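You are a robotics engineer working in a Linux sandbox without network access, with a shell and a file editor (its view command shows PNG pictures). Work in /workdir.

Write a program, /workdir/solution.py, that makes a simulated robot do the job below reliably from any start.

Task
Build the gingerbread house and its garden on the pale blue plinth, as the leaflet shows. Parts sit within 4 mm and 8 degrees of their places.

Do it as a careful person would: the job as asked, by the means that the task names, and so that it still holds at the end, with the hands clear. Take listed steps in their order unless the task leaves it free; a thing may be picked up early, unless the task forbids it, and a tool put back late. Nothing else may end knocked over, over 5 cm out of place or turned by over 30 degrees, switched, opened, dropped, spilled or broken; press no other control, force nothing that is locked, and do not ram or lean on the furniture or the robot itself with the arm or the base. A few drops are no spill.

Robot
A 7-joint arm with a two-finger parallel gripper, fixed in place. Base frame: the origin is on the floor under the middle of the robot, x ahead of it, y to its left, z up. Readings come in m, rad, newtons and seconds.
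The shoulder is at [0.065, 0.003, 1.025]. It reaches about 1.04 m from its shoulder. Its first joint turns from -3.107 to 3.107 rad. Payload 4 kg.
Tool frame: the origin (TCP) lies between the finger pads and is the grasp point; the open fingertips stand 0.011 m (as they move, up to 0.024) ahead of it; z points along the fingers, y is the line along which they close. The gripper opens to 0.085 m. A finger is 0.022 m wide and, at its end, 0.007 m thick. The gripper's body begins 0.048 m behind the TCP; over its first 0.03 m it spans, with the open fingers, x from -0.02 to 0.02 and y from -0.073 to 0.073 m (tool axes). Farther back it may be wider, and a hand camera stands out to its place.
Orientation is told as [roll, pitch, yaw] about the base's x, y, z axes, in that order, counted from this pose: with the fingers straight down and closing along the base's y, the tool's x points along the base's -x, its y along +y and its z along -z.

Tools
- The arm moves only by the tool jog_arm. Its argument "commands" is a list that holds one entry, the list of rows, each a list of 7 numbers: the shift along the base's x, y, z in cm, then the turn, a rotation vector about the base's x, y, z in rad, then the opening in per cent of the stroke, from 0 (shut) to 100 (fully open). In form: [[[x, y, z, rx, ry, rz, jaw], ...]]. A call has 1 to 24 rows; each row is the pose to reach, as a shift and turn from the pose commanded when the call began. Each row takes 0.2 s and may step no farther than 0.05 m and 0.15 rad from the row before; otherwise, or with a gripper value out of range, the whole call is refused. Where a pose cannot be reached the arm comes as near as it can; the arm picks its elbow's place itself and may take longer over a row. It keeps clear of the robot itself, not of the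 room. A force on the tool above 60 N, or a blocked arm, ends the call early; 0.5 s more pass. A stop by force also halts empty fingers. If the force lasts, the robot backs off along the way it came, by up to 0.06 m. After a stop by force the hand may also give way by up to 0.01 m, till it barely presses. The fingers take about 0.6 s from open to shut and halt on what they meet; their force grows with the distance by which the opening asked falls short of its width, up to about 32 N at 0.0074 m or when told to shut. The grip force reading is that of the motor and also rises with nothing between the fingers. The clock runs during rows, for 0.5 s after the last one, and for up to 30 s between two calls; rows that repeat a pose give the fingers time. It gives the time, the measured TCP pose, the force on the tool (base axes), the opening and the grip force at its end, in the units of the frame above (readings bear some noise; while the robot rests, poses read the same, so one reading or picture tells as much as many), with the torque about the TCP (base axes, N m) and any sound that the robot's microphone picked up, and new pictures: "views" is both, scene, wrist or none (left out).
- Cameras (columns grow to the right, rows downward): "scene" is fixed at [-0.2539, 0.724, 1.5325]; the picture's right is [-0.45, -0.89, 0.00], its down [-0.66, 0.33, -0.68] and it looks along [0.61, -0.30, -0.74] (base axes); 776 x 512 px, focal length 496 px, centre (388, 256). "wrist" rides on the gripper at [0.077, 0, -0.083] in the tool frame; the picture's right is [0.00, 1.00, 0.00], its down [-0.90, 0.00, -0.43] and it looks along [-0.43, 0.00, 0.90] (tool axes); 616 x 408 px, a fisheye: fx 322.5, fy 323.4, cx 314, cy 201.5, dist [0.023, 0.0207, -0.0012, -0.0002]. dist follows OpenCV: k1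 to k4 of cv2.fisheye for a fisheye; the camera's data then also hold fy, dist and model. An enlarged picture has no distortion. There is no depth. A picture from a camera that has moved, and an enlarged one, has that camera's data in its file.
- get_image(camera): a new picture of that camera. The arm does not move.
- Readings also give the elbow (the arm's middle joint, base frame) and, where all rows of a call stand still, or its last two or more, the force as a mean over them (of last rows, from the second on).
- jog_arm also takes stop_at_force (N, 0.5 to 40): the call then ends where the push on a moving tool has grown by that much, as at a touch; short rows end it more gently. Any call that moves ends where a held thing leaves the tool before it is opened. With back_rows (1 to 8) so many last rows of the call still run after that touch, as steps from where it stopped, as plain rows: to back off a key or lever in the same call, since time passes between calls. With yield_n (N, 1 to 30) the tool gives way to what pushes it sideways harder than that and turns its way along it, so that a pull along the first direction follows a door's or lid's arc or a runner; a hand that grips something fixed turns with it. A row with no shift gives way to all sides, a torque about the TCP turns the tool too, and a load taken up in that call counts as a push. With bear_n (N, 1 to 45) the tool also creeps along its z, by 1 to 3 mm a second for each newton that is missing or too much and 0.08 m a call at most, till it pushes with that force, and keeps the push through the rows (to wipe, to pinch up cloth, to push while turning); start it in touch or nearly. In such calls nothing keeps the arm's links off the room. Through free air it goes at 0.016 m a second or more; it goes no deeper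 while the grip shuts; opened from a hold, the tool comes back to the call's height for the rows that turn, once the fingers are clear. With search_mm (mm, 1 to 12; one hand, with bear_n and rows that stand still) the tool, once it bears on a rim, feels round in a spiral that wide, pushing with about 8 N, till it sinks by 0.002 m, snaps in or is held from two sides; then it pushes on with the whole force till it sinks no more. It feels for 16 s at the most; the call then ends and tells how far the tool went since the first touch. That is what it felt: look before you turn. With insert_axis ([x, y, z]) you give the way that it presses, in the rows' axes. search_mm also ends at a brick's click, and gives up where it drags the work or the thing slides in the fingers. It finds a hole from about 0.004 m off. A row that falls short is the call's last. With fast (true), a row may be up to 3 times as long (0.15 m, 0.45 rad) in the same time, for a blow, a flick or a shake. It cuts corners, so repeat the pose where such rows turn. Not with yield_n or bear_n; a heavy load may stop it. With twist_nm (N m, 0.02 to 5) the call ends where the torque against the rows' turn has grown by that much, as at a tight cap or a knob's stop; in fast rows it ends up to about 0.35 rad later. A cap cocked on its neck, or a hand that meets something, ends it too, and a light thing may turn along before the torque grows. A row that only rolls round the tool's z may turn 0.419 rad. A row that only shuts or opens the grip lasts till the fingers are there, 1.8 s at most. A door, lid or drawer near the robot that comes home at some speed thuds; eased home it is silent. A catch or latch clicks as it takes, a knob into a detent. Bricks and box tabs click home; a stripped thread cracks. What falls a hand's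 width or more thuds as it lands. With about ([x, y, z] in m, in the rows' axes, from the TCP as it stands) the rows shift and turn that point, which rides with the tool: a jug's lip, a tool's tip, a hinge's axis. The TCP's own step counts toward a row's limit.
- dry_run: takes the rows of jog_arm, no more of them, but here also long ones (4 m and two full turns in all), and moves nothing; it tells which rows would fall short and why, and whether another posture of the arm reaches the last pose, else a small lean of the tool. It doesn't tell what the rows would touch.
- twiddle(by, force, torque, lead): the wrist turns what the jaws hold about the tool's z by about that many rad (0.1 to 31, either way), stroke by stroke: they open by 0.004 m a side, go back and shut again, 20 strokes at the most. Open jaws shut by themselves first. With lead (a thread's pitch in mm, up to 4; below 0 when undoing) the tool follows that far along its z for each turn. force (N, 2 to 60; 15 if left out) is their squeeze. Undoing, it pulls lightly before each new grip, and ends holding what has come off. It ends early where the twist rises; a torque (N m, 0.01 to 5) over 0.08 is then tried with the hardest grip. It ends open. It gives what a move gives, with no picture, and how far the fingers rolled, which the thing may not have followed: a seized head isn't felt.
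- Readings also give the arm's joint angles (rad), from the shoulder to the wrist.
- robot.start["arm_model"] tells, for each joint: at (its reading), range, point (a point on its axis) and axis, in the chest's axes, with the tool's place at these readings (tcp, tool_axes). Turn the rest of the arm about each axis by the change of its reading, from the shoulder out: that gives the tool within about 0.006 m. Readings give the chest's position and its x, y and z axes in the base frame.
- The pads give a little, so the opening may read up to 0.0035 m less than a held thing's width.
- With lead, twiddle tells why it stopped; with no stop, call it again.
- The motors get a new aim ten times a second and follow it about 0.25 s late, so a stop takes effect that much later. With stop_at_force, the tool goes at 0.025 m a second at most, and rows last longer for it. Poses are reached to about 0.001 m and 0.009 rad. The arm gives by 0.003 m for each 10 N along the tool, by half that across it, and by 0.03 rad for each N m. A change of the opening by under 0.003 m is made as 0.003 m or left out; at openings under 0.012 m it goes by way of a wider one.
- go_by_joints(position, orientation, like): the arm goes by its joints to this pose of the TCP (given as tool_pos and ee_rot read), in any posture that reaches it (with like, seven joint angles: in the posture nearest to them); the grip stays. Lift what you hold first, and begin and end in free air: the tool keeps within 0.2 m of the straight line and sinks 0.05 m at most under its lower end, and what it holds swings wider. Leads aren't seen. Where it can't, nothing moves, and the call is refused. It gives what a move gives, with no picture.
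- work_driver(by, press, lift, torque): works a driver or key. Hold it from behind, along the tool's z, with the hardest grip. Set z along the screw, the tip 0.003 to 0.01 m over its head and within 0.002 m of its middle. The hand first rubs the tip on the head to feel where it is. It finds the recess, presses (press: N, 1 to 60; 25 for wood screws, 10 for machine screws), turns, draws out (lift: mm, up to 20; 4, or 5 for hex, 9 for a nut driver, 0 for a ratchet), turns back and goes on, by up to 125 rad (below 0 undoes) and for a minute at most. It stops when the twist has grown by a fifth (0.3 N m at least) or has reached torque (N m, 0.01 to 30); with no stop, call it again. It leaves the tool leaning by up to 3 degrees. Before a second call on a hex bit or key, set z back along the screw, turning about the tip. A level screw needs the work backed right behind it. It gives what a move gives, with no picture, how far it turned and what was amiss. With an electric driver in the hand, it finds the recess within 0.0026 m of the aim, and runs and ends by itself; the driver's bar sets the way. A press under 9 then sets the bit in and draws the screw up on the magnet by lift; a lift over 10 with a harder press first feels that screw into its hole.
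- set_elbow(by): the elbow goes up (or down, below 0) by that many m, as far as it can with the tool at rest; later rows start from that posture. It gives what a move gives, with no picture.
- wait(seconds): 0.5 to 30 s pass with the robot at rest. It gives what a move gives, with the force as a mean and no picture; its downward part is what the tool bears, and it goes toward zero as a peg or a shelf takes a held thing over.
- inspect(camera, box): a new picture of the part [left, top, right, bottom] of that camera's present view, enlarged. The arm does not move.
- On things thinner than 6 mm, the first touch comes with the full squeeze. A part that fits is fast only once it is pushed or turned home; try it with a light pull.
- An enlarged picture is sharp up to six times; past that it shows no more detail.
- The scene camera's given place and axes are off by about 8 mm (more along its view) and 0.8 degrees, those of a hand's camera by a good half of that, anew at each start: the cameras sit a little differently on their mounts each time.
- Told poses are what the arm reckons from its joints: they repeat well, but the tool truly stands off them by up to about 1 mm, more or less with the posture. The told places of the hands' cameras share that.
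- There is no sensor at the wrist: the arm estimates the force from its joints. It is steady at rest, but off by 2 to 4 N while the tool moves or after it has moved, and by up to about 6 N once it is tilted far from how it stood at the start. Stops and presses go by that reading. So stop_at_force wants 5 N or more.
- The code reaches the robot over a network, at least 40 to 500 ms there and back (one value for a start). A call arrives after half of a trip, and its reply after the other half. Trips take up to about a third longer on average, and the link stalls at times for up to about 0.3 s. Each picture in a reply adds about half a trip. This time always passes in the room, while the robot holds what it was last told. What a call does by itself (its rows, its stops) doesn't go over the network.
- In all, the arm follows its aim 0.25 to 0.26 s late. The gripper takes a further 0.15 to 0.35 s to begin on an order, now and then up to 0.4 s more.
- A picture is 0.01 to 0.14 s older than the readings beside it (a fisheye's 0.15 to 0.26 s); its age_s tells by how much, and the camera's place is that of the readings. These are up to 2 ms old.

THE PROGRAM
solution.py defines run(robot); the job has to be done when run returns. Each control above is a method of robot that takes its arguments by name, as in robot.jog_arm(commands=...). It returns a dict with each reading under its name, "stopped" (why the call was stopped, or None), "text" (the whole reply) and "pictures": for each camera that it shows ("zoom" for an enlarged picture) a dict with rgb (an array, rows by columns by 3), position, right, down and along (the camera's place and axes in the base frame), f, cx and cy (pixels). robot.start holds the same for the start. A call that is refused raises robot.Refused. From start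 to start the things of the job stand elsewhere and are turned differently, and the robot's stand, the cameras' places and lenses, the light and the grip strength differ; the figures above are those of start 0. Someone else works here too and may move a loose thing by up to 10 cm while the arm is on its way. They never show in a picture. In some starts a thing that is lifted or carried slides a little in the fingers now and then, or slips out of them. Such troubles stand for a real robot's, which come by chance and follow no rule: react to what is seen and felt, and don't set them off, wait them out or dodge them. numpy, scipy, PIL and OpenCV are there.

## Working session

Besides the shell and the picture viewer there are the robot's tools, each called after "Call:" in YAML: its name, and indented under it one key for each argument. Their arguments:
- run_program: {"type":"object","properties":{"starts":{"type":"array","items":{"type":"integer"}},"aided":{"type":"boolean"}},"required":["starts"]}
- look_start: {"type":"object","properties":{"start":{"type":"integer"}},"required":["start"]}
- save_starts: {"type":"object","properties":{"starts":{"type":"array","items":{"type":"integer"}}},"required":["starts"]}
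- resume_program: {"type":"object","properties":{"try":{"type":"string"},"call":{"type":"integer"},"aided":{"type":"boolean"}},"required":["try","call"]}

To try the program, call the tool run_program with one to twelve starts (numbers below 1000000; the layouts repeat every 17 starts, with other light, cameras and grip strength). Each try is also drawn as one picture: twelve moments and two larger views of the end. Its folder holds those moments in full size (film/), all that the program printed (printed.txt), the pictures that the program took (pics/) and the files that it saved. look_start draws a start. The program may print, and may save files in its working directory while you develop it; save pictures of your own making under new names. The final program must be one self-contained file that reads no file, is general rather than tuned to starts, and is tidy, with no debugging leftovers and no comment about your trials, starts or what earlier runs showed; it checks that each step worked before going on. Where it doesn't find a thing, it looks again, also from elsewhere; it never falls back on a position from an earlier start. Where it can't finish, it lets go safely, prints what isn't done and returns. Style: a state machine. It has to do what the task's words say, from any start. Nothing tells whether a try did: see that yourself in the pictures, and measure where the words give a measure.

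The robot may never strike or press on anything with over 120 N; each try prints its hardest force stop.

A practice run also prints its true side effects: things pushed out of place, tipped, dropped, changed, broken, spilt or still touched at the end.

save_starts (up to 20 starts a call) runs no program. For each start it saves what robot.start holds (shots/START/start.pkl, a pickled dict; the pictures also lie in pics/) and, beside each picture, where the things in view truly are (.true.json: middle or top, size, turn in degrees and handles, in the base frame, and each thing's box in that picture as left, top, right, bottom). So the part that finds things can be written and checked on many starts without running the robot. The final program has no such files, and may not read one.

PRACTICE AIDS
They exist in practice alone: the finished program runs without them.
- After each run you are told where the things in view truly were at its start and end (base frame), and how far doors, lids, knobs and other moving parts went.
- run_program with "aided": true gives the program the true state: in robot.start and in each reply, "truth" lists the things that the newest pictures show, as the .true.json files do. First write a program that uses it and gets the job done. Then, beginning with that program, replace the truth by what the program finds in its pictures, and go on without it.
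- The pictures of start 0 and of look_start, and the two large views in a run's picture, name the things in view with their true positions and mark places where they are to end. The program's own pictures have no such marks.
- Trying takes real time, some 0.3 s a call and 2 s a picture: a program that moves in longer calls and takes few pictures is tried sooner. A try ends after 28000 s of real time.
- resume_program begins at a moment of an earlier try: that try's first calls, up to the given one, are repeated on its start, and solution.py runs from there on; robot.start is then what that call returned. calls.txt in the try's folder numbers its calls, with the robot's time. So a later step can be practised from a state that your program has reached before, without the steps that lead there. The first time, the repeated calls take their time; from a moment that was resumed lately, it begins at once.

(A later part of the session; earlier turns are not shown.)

Call:
run_program:
  starts: [139,140,141,142,143,145,146,147,148,149,153,161]

```text
start 139: the program ran to its end; ended at 1879 s after 999 calls; force stops 0; side effects: none; picture: runs/052_start139/film.png
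truly, at the start (base frame, m): candy stick middle [0.028, 0.523, 0.76], turned -45.0 degrees; window gable middle [0.279, 0.569, 0.781], turned -45.0 degrees; side wall middle [0.191, 0.658, 0.762], turned -45.0 degrees; side wall middle [0.159, 0.626, 0.762], turned -45.0 degrees; chocolate chimney middle [0.472, 0.015, 0.745], turned 126.0 degrees; door gable middle [0.248, 0.537, 0.781], turned -45.0 degrees; dark tree half middle [0.12, 0.601, 0.76], turned -45.0 degrees; dark tree half middle [0.18, 0.541, 0.76], turned -45.0 degrees; biscuit door middle [0.241, 0.481, 0.755], turned -45.0 degrees; gingerbread figure middle [0.209, 0.449, 0.763], turned -45.0 degrees; wafer fence middle [0.089, 0.569, 0.749], turned -45.0 degrees; wafer fence middle [0.149, 0.509, 0.749], turned -45.0 degrees; light tree half middle [0.431, 0.106, 0.759], turned -45.0 degrees; roof panel middle [0.622, 0.181, 0.736], turned -136.0 degrees; gumdrop middle [0.272, 0.756, 0.734], turned 160.0 degrees; light tree half middle [0.491, 0.046, 0.759], turned -45.0 degrees
truly, at the end (base frame, m): candy stick middle [0.293, 0.293, 0.761], turned -30.0 degrees; window gable middle [0.429, 0.386, 0.782], turned -45.0 degrees; side wall middle [0.364, 0.386, 0.763], turned -135.0 degrees; side wall middle [0.429, 0.321, 0.763], turned -135.0 degrees; chocolate chimney middle [0.419, 0.376, 0.851], turned -45.0 degrees; door gable middle [0.364, 0.321, 0.782], turned -45.0 degrees; dark tree half middle [0.328, 0.436, 0.761], turned -45.0 degrees; dark tree half middle [0.478, 0.285, 0.761], turned 135.0 degrees; biscuit door middle [0.359, 0.292, 0.756], turned 44.0 degrees; gingerbread figure middle [0.294, 0.357, 0.764], turned -45.0 degrees; wafer fence middle [0.261, 0.324,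 0.75], turned -45.0 degrees; wafer fence middle [0.367, 0.219, 0.75], turned 135.0 degrees; light tree half middle [0.328, 0.435, 0.775], turned -135.0 degrees; roof panel middle [0.372, 0.377, 0.824], turned 135.0 degrees; gumdrop middle [0.395, 0.253, 0.744], turned 10.0 degrees; light tree half middle [0.478, 0.285, 0.775], turned -135.0 degrees
the house and its garden are built

start 140: the program ran to its end; ended at 1572 s after 941 calls; force stops 0; side effects: none; picture: runs/052_start140/film.png
truly, at the start (base frame, m): candy stick middle [-0.007, 0.629, 0.76], turned -45.0 degrees; window gable middle [0.244, 0.675, 0.781], turned -45.0 degrees; side wall middle [0.156, 0.764, 0.762], turned -45.0 degrees; side wall middle [0.124, 0.732, 0.762], turned -45.0 degrees; chocolate chimney middle [0.339, 0.199, 0.742], turned 54.0 degrees; door gable middle [0.212, 0.643, 0.781], turned -45.0 degrees; dark tree half middle [0.085, 0.707, 0.76], turned -45.0 degrees; dark tree half middle [0.145, 0.647, 0.76], turned -45.0 degrees; biscuit door middle [0.205, 0.587, 0.755], turned -45.0 degrees; gingerbread figure middle [0.173, 0.555, 0.763], turned -45.0 degrees; wafer fence middle [0.053, 0.675, 0.749], turned -45.0 degrees; wafer fence middle [0.113, 0.615, 0.749], turned -45.0 degrees; light tree half middle [0.396, 0.212, 0.759], turned -45.0 degrees; roof panel middle [0.57, 0.322, 0.736], turned -46.0 degrees; gumdrop middle [0.033, 0.774, 0.734], turned 28.0 degrees; light tree half middle [0.456, 0.152, 0.759], turned -45.0 degrees
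truly, at the end (base frame, m): candy stick middle [0.258, 0.399, 0.761], turned -105.0 degrees; window gable middle [0.393, 0.492, 0.782], turned -45.0 degrees; side wall middle [0.328, 0.492, 0.763], turned -135.0 degrees; side wall middle [0.393, 0.427, 0.763], turned -135.0 degrees; chocolate chimney middle [0.383, 0.482, 0.851], turned 135.0 degrees; door gable middle [0.328, 0.427, 0.782], turned -45.0 degrees; dark tree half middle [0.293, 0.541, 0.761], turned 134.0 degrees; dark tree half middle [0.443, 0.392, 0.761], turned -46.0 degrees; biscuit door middle [0.324, 0.397, 0.756], turned 44.0 degrees; gingerbread figure middle [0.258, 0.463, 0.764], turned -45.0 degrees; wafer fence middle [0.226, 0.431, 0.75], turned -45.0 degrees; wafer fence middle [0.332, 0.325, 0.75], turned -45.0 degrees; light tree half middle [0.293, 0.541, 0.775], turned -135.0 degrees; roof panel middle [0.337, 0.483, 0.824], turned -45.0 degrees; gumdrop middle [0.36, 0.359, 0.744], turned -3.0 degrees; light tree half middle [0.443, 0.392, 0.775], turned 45.0 degrees
the house and its garden are built

start 141: the program ran to its end; ended at 1433 s after 887 calls; force stops 0; side effects: none; picture: runs/052_start141/film.png
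truly, at the start (base frame, m): candy stick middle [0.39, 0.5, 0.76], turned -90.0 degrees; window gable middle [0.6, 0.355, 0.781], turned -90.0 degrees; side wall middle [0.6, 0.48, 0.762], turned -90.0 degrees; side wall middle [0.555, 0.48, 0.762], turned -90.0 degrees; chocolate chimney middle [0.526, -0.209, 0.745], turned 86.0 degrees; door gable middle [0.555, 0.355, 0.781], turned -90.0 degrees; dark tree half middle [0.51, 0.49, 0.76], turned -90.0 degrees; dark tree half middle [0.51, 0.405, 0.76], turned -90.0 degrees; biscuit door middle [0.51, 0.32, 0.755], turned -90.0 degrees; gingerbread figure middle [0.465, 0.32, 0.763], turned -90.0 degrees; wafer fence middle [0.465, 0.49, 0.749], turned -90.0 degrees; wafer fence middle [0.465, 0.405, 0.749], turned -90.0 degrees; light tree half middle [0.38, -0.08, 0.759], turned -90.0 degrees; roof panel middle [0.642, -0.103, 0.734], turned -2.0 degrees; gumdrop middle [0.424, 0.424, 0.74], turned -13.0 degrees; light tree half middle [0.38, -0.165, 0.759], turned -90.0 degrees
truly, at the end (base frame, m): candy stick middle [0.414, 0.151, 0.761], turned 15.0 degrees; window gable middle [0.576, 0.12, 0.782], turned -90.0 degrees; side wall middle [0.53, 0.167, 0.763], turned 0.0 degrees; side wall middle [0.53, 0.073, 0.763], turned -180.0 degrees; chocolate chimney middle [0.561, 0.12, 0.851], turned -90.0 degrees; door gable middle [0.484, 0.12, 0.782], turned -90.0 degrees; dark tree half middle [0.54, 0.226, 0.761], turned 90.0 degrees; dark tree half middle [0.54, 0.014, 0.761], turned -90.0 degrees; biscuit door middle [0.46, 0.102, 0.756], turned 180.0 degrees; gingerbread figure middle [0.46, 0.195, 0.764], turned -91.0 degrees; wafer fence middle [0.414, 0.195, 0.75], turned 90.0 degrees; wafer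 fence middle [0.414, 0.045, 0.75], turned -90.0 degrees; light tree half middle [0.54, 0.226, 0.775], turned -180.0 degrees; roof panel middle [0.53, 0.086, 0.824], turned -90.0 degrees; gumdrop middle [0.458, 0.05, 0.744], turned -145.0 degrees; light tree half middle [0.54, 0.014, 0.775], turned 0.0 degrees
the house and its garden are built

start 142: the program ran to its end; ended at 1225 s after 904 calls; force stops 0; side effects: none; picture: runs/052_start142/film.png
truly, at the start (base frame, m): candy stick middle [0.099, 0.523, 0.76], turned -45.0 degrees; window gable middle [0.35, 0.569, 0.781], turned -45.0 degrees; side wall middle [0.262, 0.658, 0.762], turned -45.0 degrees; side wall middle [0.23, 0.626, 0.762], turned -45.0 degrees; chocolate chimney middle [0.648, -0.098, 0.731], turned 30.0 degrees; door gable middle [0.318, 0.537, 0.781], turned -45.0 degrees; dark tree half middle [0.191, 0.601, 0.76], turned -45.0 degrees; dark tree half middle [0.251, 0.541, 0.76], turned -45.0 degrees; biscuit door middle [0.311, 0.481, 0.755], turned -45.0 degrees; gingerbread figure middle [0.279, 0.449, 0.763], turned -45.0 degrees; wafer fence middle [0.159, 0.569, 0.749], turned -45.0 degrees; wafer fence middle [0.219, 0.509, 0.749], turned -45.0 degrees; light tree half middle [0.502, 0.106, 0.759], turned -45.0 degrees; roof panel middle [0.629, 0.219, 0.736], turned -45.0 degrees; gumdrop middle [0.011, 0.641, 0.734], turned -163.0 degrees; light tree half middle [0.562, 0.046, 0.759], turned -45.0 degrees
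truly, at the end (base frame, m): candy stick middle [0.364, 0.293, 0.761], turned -105.0 degrees; window gable middle [0.5, 0.386, 0.782], turned -45.0 degrees; side wall middle [0.434, 0.386, 0.763], turned -135.0 degrees; side wall middle [0.5, 0.321, 0.763], turned 45.0 degrees; chocolate chimney middle [0.49, 0.377, 0.851], turned 135.0 degrees; door gable middle [0.434, 0.321, 0.782], turned -45.0 degrees; dark tree half middle [0.399, 0.436, 0.761], turned 135.0 degrees; dark tree half middle [0.549, 0.286, 0.761], turned -45.0 degrees; biscuit door middle [0.43, 0.291, 0.756], turned -135.0 degrees; gingerbread figure middle [0.364, 0.357, 0.764], turned -45.0 degrees; wafer fence middle [0.332, 0.325, 0.75], turned -46.0 degrees; wafer fence middle [0.437, 0.219, 0.75], turned 135.0 degrees; light tree half middle [0.399, 0.436, 0.775], turned 45.0 degrees; roof panel middle [0.491, 0.33, 0.824], turned 135.0 degrees; gumdrop middle [0.465, 0.253, 0.744], turned -59.0 degrees; light tree half middle [0.549, 0.286, 0.775], turned -135.0 degrees
the house and its garden are built

start 143: the program ran to its end; ended at 1958 s after 1029 calls; force stops 0; side effects: none; picture: runs/052_start143/film.png
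truly, at the start (base frame, m): candy stick middle [0.028, 0.665, 0.76], turned -45.0 degrees; window gable middle [0.279, 0.711, 0.781], turned -45.0 degrees; side wall middle [0.191, 0.799, 0.762], turned -45.0 degrees; side wall middle [0.159, 0.767, 0.762], turned -45.0 degrees; chocolate chimney middle [0.543, 0.099, 0.745], turned -82.0 degrees; door gable middle [0.248, 0.679, 0.781], turned -45.0 degrees; dark tree half middle [0.12, 0.742, 0.76], turned -45.0 degrees; dark tree half middle [0.18, 0.682, 0.76], turned -45.0 degrees; biscuit door middle [0.241, 0.622, 0.755], turned -45.0 degrees; gingerbread figure middle [0.209, 0.59, 0.763], turned -45.0 degrees; wafer fence middle [0.089, 0.711, 0.749], turned -45.0 degrees; wafer fence middle [0.149, 0.651, 0.749], turned -45.0 degrees; light tree half middle [0.431, 0.247, 0.759], turned -45.0 degrees; roof panel middle [0.691, 0.333, 0.736], turned 156.0 degrees; gumdrop middle [0.014, 0.786, 0.734], turned -112.0 degrees; light tree half middle [0.491, 0.187, 0.759], turned -45.0 degrees
truly, at the end (base frame, m): candy stick middle [0.293, 0.435, 0.761], turned -75.0 degrees; window gable middle [0.429, 0.527, 0.782], turned -45.0 degrees; side wall middle [0.363, 0.528, 0.763], turned -135.0 degrees; side wall middle [0.429, 0.462, 0.763], turned -135.0 degrees; chocolate chimney middle [0.419, 0.518, 0.851], turned -45.0 degrees; door gable middle [0.364, 0.462, 0.782], turned -45.0 degrees; dark tree half middle [0.328, 0.577, 0.761], turned 135.0 degrees; dark tree half middle [0.478, 0.427, 0.761], turned -45.0 degrees; biscuit door middle [0.36, 0.433, 0.756], turned -135.0 degrees; gingerbread figure middle [0.294, 0.499, 0.764], turned -45.0 degrees; wafer fence middle [0.261, 0.466,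 0.75], turned 135.0 degrees; wafer fence middle [0.367, 0.36, 0.75], turned -45.0 degrees; light tree half middle [0.328, 0.577, 0.775], turned 45.0 degrees; roof panel middle [0.372, 0.518, 0.824], turned 135.0 degrees; gumdrop middle [0.395, 0.395, 0.744], turned 9.0 degrees; light tree half middle [0.479, 0.427, 0.775], turned 45.0 degrees
the ridge roll has left the fingers
the house and its garden are built

start 145: the program ran to its end; ended at 1441 s after 872 calls; force stops 0; side effects: none; picture: runs/052_start145/film.png
truly, at the start (base frame, m): candy stick middle [0.064, 0.488, 0.76], turned -45.0 degrees; window gable middle [0.315, 0.534, 0.781], turned -45.0 degrees; side wall middle [0.226, 0.622, 0.762], turned -45.0 degrees; side wall middle [0.195, 0.59, 0.762], turned -45.0 degrees; chocolate chimney middle [0.749, 0.147, 0.742], turned -97.0 degrees; door gable middle [0.283, 0.502, 0.781], turned -45.0 degrees; dark tree half middle [0.156, 0.566, 0.76], turned -45.0 degrees; dark tree half middle [0.216, 0.506, 0.76], turned -45.0 degrees; biscuit door middle [0.276, 0.445, 0.755], turned -45.0 degrees; gingerbread figure middle [0.244, 0.414, 0.763], turned -45.0 degrees; wafer fence middle [0.124, 0.534, 0.749], turned -45.0 degrees; wafer fence middle [0.184, 0.474, 0.749], turned -45.0 degrees; light tree half middle [0.467, 0.071, 0.759], turned -45.0 degrees; roof panel middle [0.658, 0.192, 0.736], turned -50.0 degrees; gumdrop middle [0.279, 0.639, 0.734], turned -15.0 degrees; light tree half middle [0.527, 0.01, 0.759], turned -45.0 degrees
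truly, at the end (base frame, m): candy stick middle [0.328, 0.258, 0.761], turned 60.0 degrees; window gable middle [0.464, 0.351, 0.782], turned -45.0 degrees; side wall middle [0.464, 0.286, 0.763], turned 45.0 degrees; chocolate chimney middle [0.454, 0.341, 0.851], turned -45.0 degrees; door gable middle [0.399, 0.286, 0.782], turned -45.0 degrees; dark tree half middle [0.364, 0.4, 0.761], turned 136.0 degrees; dark tree half middle [0.513, 0.25, 0.761], turned -45.0 degrees; biscuit door middle [0.395, 0.256, 0.756], turned -135.0 degrees; gingerbread figure middle [0.329, 0.322, 0.764], turned -45.0 degrees; wafer fence middle [0.296, 0.289, 0.75], turned 135.0 degrees; wafer fence middle [0.403, 0.183, 0.75], turned -45.0 degrees; light tree half middle [0.364, 0.401, 0.775], turned 45.0 degrees; roof panel middle [0.408, 0.342, 0.824], turned -45.0 degrees; gumdrop middle [0.43, 0.218, 0.744], turned 28.0 degrees; light tree half middle [0.513, 0.25, 0.775], turned 45.0 degrees; roof panel middle [0.455, 0.294, 0.824], turned 135.0 degrees
the house and its garden are built

start 146: the program ran to its end; ended at 1286 s after 868 calls; force stops 0; side effects: none; picture: runs/052_start146/film.png
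truly, at the start (base frame, m): candy stick middle [0.064, 0.559, 0.76], turned -45.0 degrees; window gable middle [0.315, 0.605, 0.781], turned -45.0 degrees; side wall middle [0.226, 0.693, 0.762], turned -45.0 degrees; side wall middle [0.195, 0.661, 0.762], turned -45.0 degrees; chocolate chimney middle [0.711, 0.112, 0.745], turned -48.0 degrees; door gable middle [0.283, 0.573, 0.781], turned -45.0 degrees; dark tree half middle [0.156, 0.636, 0.76], turned -45.0 degrees; dark tree half middle [0.216, 0.576, 0.76], turned -45.0 degrees; biscuit door middle [0.276, 0.516, 0.755], turned -45.0 degrees; gingerbread figure middle [0.244, 0.484, 0.763], turned -45.0 degrees; wafer fence middle [0.124, 0.605, 0.749], turned -45.0 degrees; wafer fence middle [0.184, 0.544, 0.749], turned -45.0 degrees; light tree half middle [0.467, 0.141, 0.759], turned -45.0 degrees; roof panel middle [0.346, 0.179, 0.735], turned 45.0 degrees; gumdrop middle [0.004, 0.553, 0.74], turned -11.0 degrees; light tree half middle [0.527, 0.081, 0.759], turned -45.0 degrees
truly, at the end (base frame, m): candy stick middle [0.328, 0.328, 0.761], turned 120.0 degrees; window gable middle [0.464, 0.421, 0.782], turned -45.0 degrees; side wall middle [0.399, 0.422, 0.763], turned -135.0 degrees; side wall middle [0.465, 0.356, 0.763], turned 45.0 degrees; chocolate chimney middle [0.454, 0.411, 0.851], turned 135.0 degrees; door gable middle [0.399, 0.356, 0.782], turned -45.0 degrees; dark tree half middle [0.364, 0.471, 0.761], turned 135.0 degrees; dark tree half middle [0.514, 0.321, 0.761], turned -45.0 degrees; biscuit door middle [0.395, 0.327, 0.756], turned -135.0 degrees; gingerbread figure middle [0.329, 0.392, 0.764], turned -45.0 degrees; wafer fence middle [0.297, 0.36, 0.75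], turned 135.0 degrees; wafer fence middle [0.402, 0.254, 0.75], turned 135.0 degrees; light tree half middle [0.363, 0.471, 0.775], turned 45.0 degrees; roof panel middle [0.408, 0.413, 0.824], turned 135.0 degrees; gumdrop middle [0.43, 0.289, 0.744], turned 4.0 degrees; light tree half middle [0.513, 0.321, 0.775], turned 45.0 degrees
the house and its garden are built

start 147: the program ran to its end; ended at 1292 s after 860 calls; force stops 0; side effects: none; picture: runs/052_start147/film.png
truly, at the start (base frame, m): candy stick middle [0.099, 0.523, 0.76], turned -45.0 degrees; window gable middle [0.35, 0.569, 0.781], turned -45.0 degrees; side wall middle [0.262, 0.658, 0.762], turned -45.0 degrees; side wall middle [0.23, 0.626, 0.762], turned -45.0 degrees; chocolate chimney middle [0.738, 0.052, 0.745], turned 53.0 degrees; door gable middle [0.318, 0.537, 0.781], turned -45.0 degrees; dark tree half middle [0.191, 0.601, 0.76], turned -45.0 degrees; dark tree half middle [0.251, 0.541, 0.76], turned -45.0 degrees; biscuit door middle [0.311, 0.481, 0.755], turned -45.0 degrees; gingerbread figure middle [0.279, 0.449, 0.763], turned -45.0 degrees; wafer fence middle [0.159, 0.569, 0.749], turned -45.0 degrees; wafer fence middle [0.219, 0.509, 0.749], turned -45.0 degrees; light tree half middle [0.502, 0.106, 0.759], turned -45.0 degrees; roof panel middle [0.619, 0.191, 0.736], turned -62.0 degrees; gumdrop middle [0.079, 0.676, 0.734], turned 139.0 degrees; light tree half middle [0.562, 0.046, 0.759], turned -45.0 degrees
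truly, at the end (base frame, m): candy stick middle [0.363, 0.293, 0.761], turned 0.0 degrees; window gable middle [0.499, 0.386, 0.782], turned -45.0 degrees; side wall middle [0.434, 0.386, 0.763], turned -135.0 degrees; side wall middle [0.5, 0.321, 0.763], turned -135.0 degrees; chocolate chimney middle [0.489, 0.376, 0.851], turned -45.0 degrees; door gable middle [0.434, 0.321, 0.782], turned -45.0 degrees; dark tree half middle [0.399, 0.436, 0.761], turned -45.0 degrees; dark tree half middle [0.549, 0.286, 0.761], turned 135.0 degrees; biscuit door middle [0.43, 0.291, 0.756], turned 45.0 degrees; gingerbread figure middle [0.364, 0.357, 0.764], turned -45.0 degrees; wafer fence middle [0.332, 0.325, 0.75], turned -45.0 degrees; wafer fence middle [0.438, 0.219, 0.75], turned -45.0 degrees; light tree half middle [0.398, 0.436, 0.775], turned -135.0 degrees; roof panel middle [0.49, 0.329, 0.824], turned -45.0 degrees; gumdrop middle [0.466, 0.253, 0.744], turned 98.0 degrees; light tree half middle [0.549, 0.286, 0.775], turned 45.0 degrees
the house and its garden are built

start 148: the program ran to its end; ended at 1343 s after 874 calls; force stops 0; side effects: none; picture: runs/052_start148/film.png
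truly, at the start (base frame, m): candy stick middle [0.39, 0.5, 0.76], turned -90.0 degrees; window gable middle [0.6, 0.355, 0.781], turned -90.0 degrees; side wall middle [0.6, 0.48, 0.762], turned -90.0 degrees; side wall middle [0.555, 0.48, 0.762], turned -90.0 degrees; chocolate chimney middle [0.351, -0.233, 0.745], turned -90.0 degrees; door gable middle [0.555, 0.355, 0.781], turned -90.0 degrees; dark tree half middle [0.51, 0.49, 0.76], turned -90.0 degrees; dark tree half middle [0.51, 0.405, 0.76], turned -90.0 degrees; biscuit door middle [0.51, 0.32, 0.755], turned -90.0 degrees; gingerbread figure middle [0.465, 0.32, 0.763], turned -90.0 degrees; wafer fence middle [0.465, 0.49, 0.749], turned -90.0 degrees; wafer fence middle [0.465, 0.405, 0.749], turned -90.0 degrees; light tree half middle [0.38, -0.08, 0.759], turned -90.0 degrees; roof panel middle [0.605, -0.122, 0.736], turned -50.0 degrees; gumdrop middle [0.32, 0.455, 0.734], turned -80.0 degrees; light tree half middle [0.38, -0.165, 0.759], turned -90.0 degrees
truly, at the end (base frame, m): candy stick middle [0.414, 0.15, 0.761], turned -165.0 degrees; window gable middle [0.576, 0.12, 0.782], turned -90.0 degrees; side wall middle [0.53, 0.166, 0.763], turned 0.0 degrees; side wall middle [0.53, 0.074, 0.763], turned -180.0 degrees; chocolate chimney middle [0.562, 0.12, 0.851], turned 90.0 degrees; door gable middle [0.484, 0.12, 0.782], turned -90.0 degrees; dark tree half middle [0.54, 0.226, 0.761], turned 90.0 degrees; dark tree half middle [0.54, 0.014, 0.761], turned -90.0 degrees; biscuit door middle [0.46, 0.102, 0.756], turned -180.0 degrees; gingerbread figure middle [0.46, 0.195, 0.764], turned -91.0 degrees; wafer fence middle [0.414, 0.195, 0.75], turned -90.0 degrees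; wafer fence middle [0.414, 0.045, 0.75], turned -90.0 degrees; light tree half middle [0.54, 0.226, 0.775], turned 0.0 degrees; roof panel middle [0.53, 0.154, 0.824], turned -90.0 degrees; gumdrop middle [0.458, 0.05, 0.744], turned -36.0 degrees; light tree half middle [0.54, 0.014, 0.775], turned 0.0 degrees
the house and its garden are built

start 149: the program ran to its end; ended at 1685 s after 958 calls; force stops 0; side effects: none; picture: runs/052_start149/film.png
truly, at the start (base frame, m): candy stick middle [0.064, 0.629, 0.76], turned -45.0 degrees; window gable middle [0.315, 0.675, 0.781], turned -45.0 degrees; side wall middle [0.226, 0.764, 0.762], turned -45.0 degrees; side wall middle [0.194, 0.732, 0.762], turned -45.0 degrees; chocolate chimney middle [0.473, 0.109, 0.739], turned 117.0 degrees; door gable middle [0.283, 0.643, 0.781], turned -45.0 degrees; dark tree half middle [0.156, 0.707, 0.76], turned -45.0 degrees; dark tree half middle [0.216, 0.647, 0.76], turned -45.0 degrees; biscuit door middle [0.276, 0.587, 0.755], turned -45.0 degrees; gingerbread figure middle [0.244, 0.555, 0.763], turned -45.0 degrees; wafer fence middle [0.124, 0.675, 0.749], turned -45.0 degrees; wafer fence middle [0.184, 0.615, 0.749], turned -45.0 degrees; light tree half middle [0.467, 0.212, 0.759], turned -45.0 degrees; roof panel middle [0.652, 0.342, 0.736], turned 80.0 degrees; gumdrop middle [0.097, 0.53, 0.74], turned -35.0 degrees; light tree half middle [0.527, 0.152, 0.759], turned -45.0 degrees
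truly, at the end (base frame, m): candy stick middle [0.328, 0.399, 0.761], turned 75.0 degrees; window gable middle [0.464, 0.492, 0.782], turned -45.0 degrees; side wall middle [0.399, 0.492, 0.763], turned -135.0 degrees; side wall middle [0.464, 0.426, 0.763], turned -135.0 degrees; chocolate chimney middle [0.454, 0.482, 0.851], turned 135.0 degrees; door gable middle [0.399, 0.427, 0.782], turned -45.0 degrees; dark tree half middle [0.364, 0.542, 0.761], turned 135.0 degrees; dark tree half middle [0.514, 0.391, 0.761], turned -45.0 degrees; biscuit door middle [0.395, 0.397, 0.756], turned 45.0 degrees; gingerbread figure middle [0.329, 0.463, 0.764], turned -45.0 degrees; wafer fence middle [0.296, 0.431, 0.75], turned -45.0 degrees; wafer fence middle [0.403, 0.325, 0.75], turned 135.0 degrees; light tree half middle [0.363, 0.542, 0.775], turned -135.0 degrees; roof panel middle [0.456, 0.436, 0.824], turned -45.0 degrees; gumdrop middle [0.43, 0.359, 0.744], turned -84.0 degrees; light tree half middle [0.513, 0.392, 0.775], turned 45.0 degrees
the right roof panel has left the fingers
the house and its garden are built

start 153: the program ran to its end; ended at 1528 s after 1003 calls; force stops 0; side effects: none; picture: runs/052_start153/film.png
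truly, at the start (base frame, m): candy stick middle [0.064, 0.629, 0.76], turned -45.0 degrees; window gable middle [0.315, 0.675, 0.781], turned -45.0 degrees; side wall middle [0.226, 0.764, 0.762], turned -45.0 degrees; side wall middle [0.195, 0.732, 0.762], turned -45.0 degrees; chocolate chimney middle [0.649, 0.088, 0.742], turned -58.0 degrees; door gable middle [0.283, 0.643, 0.781], turned -45.0 degrees; dark tree half middle [0.156, 0.707, 0.76], turned -45.0 degrees; dark tree half middle [0.216, 0.647, 0.76], turned -45.0 degrees; biscuit door middle [0.276, 0.587, 0.755], turned -45.0 degrees; gingerbread figure middle [0.244, 0.555, 0.763], turned -45.0 degrees; wafer fence middle [0.124, 0.675, 0.749], turned -45.0 degrees; wafer fence middle [0.184, 0.615, 0.749], turned -45.0 degrees; light tree half middle [0.467, 0.212, 0.759], turned -45.0 degrees; roof panel middle [0.615, 0.356, 0.736], turned 113.0 degrees; gumdrop middle [0.004, 0.57, 0.729], turned -45.0 degrees; light tree half middle [0.527, 0.152, 0.759], turned -45.0 degrees
truly, at the end (base frame, m): candy stick middle [0.329, 0.399, 0.761], turned -120.0 degrees; window gable middle [0.464, 0.492, 0.782], turned -45.0 degrees; side wall middle [0.399, 0.492, 0.763], turned -135.0 degrees; side wall middle [0.465, 0.427, 0.763], turned -135.0 degrees; chocolate chimney middle [0.454, 0.482, 0.851], turned -45.0 degrees; door gable middle [0.399, 0.427, 0.782], turned -45.0 degrees; dark tree half middle [0.364, 0.542, 0.761], turned 135.0 degrees; dark tree half middle [0.514, 0.391, 0.761], turned 135.0 degrees; biscuit door middle [0.395, 0.397, 0.756], turned -135.0 degrees; gingerbread figure middle [0.329, 0.463, 0.764], turned -45.0 degrees; wafer fence middle [0.296, 0.43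, 0.75], turned -45.0 degrees; wafer fence middle [0.402, 0.324, 0.75], turned 135.0 degrees; light tree half middle [0.363, 0.542, 0.775], turned 45.0 degrees; roof panel middle [0.407, 0.483, 0.824], turned -45.0 degrees; gumdrop middle [0.43, 0.359, 0.744], turned -31.0 degrees; light tree half middle [0.513, 0.392, 0.775], turned -135.0 degrees
the ridge roll has left the fingers
the house and its garden are built

start 161: the program ran to its end; ended at 1378 s after 931 calls; force stops 0; side effects: none; picture: runs/052_start161/film.png
truly, at the start (base frame, m): candy stick middle [0.028, 0.665, 0.76], turned -45.0 degrees; window gable middle [0.279, 0.711, 0.781], turned -45.0 degrees; side wall middle [0.191, 0.799, 0.762], turned -45.0 degrees; side wall middle [0.159, 0.767, 0.762], turned -45.0 degrees; chocolate chimney middle [0.291, 0.291, 0.739], turned 132.0 degrees; door gable middle [0.248, 0.679, 0.781], turned -45.0 degrees; dark tree half middle [0.12, 0.742, 0.76], turned -45.0 degrees; dark tree half middle [0.18, 0.682, 0.76], turned -45.0 degrees; biscuit door middle [0.241, 0.622, 0.755], turned -45.0 degrees; gingerbread figure middle [0.209, 0.59, 0.763], turned -45.0 degrees; wafer fence middle [0.089, 0.711, 0.749], turned -45.0 degrees; wafer fence middle [0.149, 0.651, 0.749], turned -45.0 degrees; light tree half middle [0.431, 0.247, 0.759], turned -45.0 degrees; roof panel middle [0.68, 0.188, 0.736], turned -178.0 degrees; gumdrop middle [0.0, 0.767, 0.734], turned 60.0 degrees; light tree half middle [0.491, 0.187, 0.759], turned -45.0 degrees
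truly, at the end (base frame, m): candy stick middle [0.293, 0.434, 0.761], turned -30.0 degrees; window gable middle [0.429, 0.527, 0.782], turned -45.0 degrees; side wall middle [0.429, 0.462, 0.763], turned -135.0 degrees; chocolate chimney middle [0.419, 0.517, 0.851], turned 135.0 degrees; door gable middle [0.364, 0.462, 0.782], turned -45.0 degrees; dark tree half middle [0.328, 0.577, 0.761], turned 135.0 degrees; dark tree half middle [0.478, 0.427, 0.761], turned -45.0 degrees; biscuit door middle [0.359, 0.432, 0.756], turned -135.0 degrees; gingerbread figure middle [0.294, 0.499, 0.764], turned -44.0 degrees; wafer fence middle [0.261, 0.466, 0.75], turned 135.0 degrees; wafer fence middle [0.367, 0.36, 0.75], turned -44.0 degrees; light tree half middle [0.329, 0.577, 0.775], turned -135.0 degrees; roof panel middle [0.42, 0.471, 0.824], turned -45.0 degrees; gumdrop middle [0.395, 0.395, 0.744], turned 28.0 degrees; light tree half middle [0.478, 0.427, 0.775], turned 45.0 degrees; roof panel middle [0.372, 0.519, 0.824], turned -45.0 degrees
the house and its garden are built
```

```bash
cd /workdir && ls && cp -r src src_bak9 && wc -l src/* && cat dev/sm.sh && bash dev/sm.sh 052 2>&1 | head -100
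```

```text
dev
pics
runs
shots
solution.py
solution_run045.py
src
src_bak1
src_bak2
src_bak3
src_bak4
src_bak5
src_bak6
src_bak7
src_bak8
start0
   269 src/a_geometry.py
   121 src/b_kit.py
   349 src/c_vision.py
   221 src/e_arm.py
   286 src/f_parts.py
   229 src/h_plan.py
   514 src/i_builder.py
  1989 total
#!/bin/bash
# sm.sh RUNPREFIX : the unusual events of each run
for d in /workdir/runs/$1*; do echo "== $(basename $d) $(tail -1 $d/calls.txt)"; awk '
/^\[/{st=$4; if($4=="reach"||$4=="examine"){p=$5" "$6" "$7; sub(/ w[0-9].*/,"",p)}}
/^\[/&&$4~/^(search|withdraw|let_go|lost|recover|set_aside|check_plinth)$/{printf "%s %s(%s); ",$1,$4,p}
/^\[/&&$4=="grip"&&/False$/{printf "%s detour(%s); ",$1,p}
/^\[/&&$4=="examine"&&prev=="choose"&&last~/done=False/&&prev2=="check"{printf "%s recheck(%s); ",$1,p}
/SOUND|REFUSED|SHORT|Traceback/{printf "%s(%s,%s); ",$1,st,p}
/^\[/{prev2=prev;prev=$4;last=$0}
END{print ""}' $d/log.txt | cut -c1-${2:-900}; done
== 052_start139 999 1879.0 s jog_arm
[279 search(right roof panel); [326 search(ridge roll); [716 detour(orange gumdrop); 
== 052_start140 941 1572.1 s jog_arm
[381 withdraw(right dark tree); [402 withdraw(right dark tree); [418 withdraw(right dark tree); 
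== 052_start141 887 1433.1 s jog_arm

== 052_start142 904 1224.8 s set_elbow
[331 detour(chimney); 
== 052_start143 1029 1957.5 s jog_arm
[170 detour(left wall); [357 lost(ridge roll); [359 search(ridge roll); [723 detour(orange gumdrop); [956 recheck(right fence); 
== 052_start145 872 1440.7 s jog_arm
[780 withdraw(right fence); [801 recheck(right fence); 
== 052_start146 868 1286.4 s set_elbow

== 052_start147 860 1291.4 s jog_arm

== 052_start148 874 1343.3 s set_elbow

== 052_start149 958 1684.3 s set_elbow
[259 lost(right roof panel); [261 search(right roof panel); [883 recheck(left fence); 
== 052_start153 1003 1528.4 s set_elbow
[307 lost(ridge roll); [309 search(ridge roll); [662 detour(orange gumdrop); [924 withdraw(left fence); [945 withdraw(left fence); 
== 052_start161 931 1377.5 s set_elbow
[163 detour(left wall); 
```

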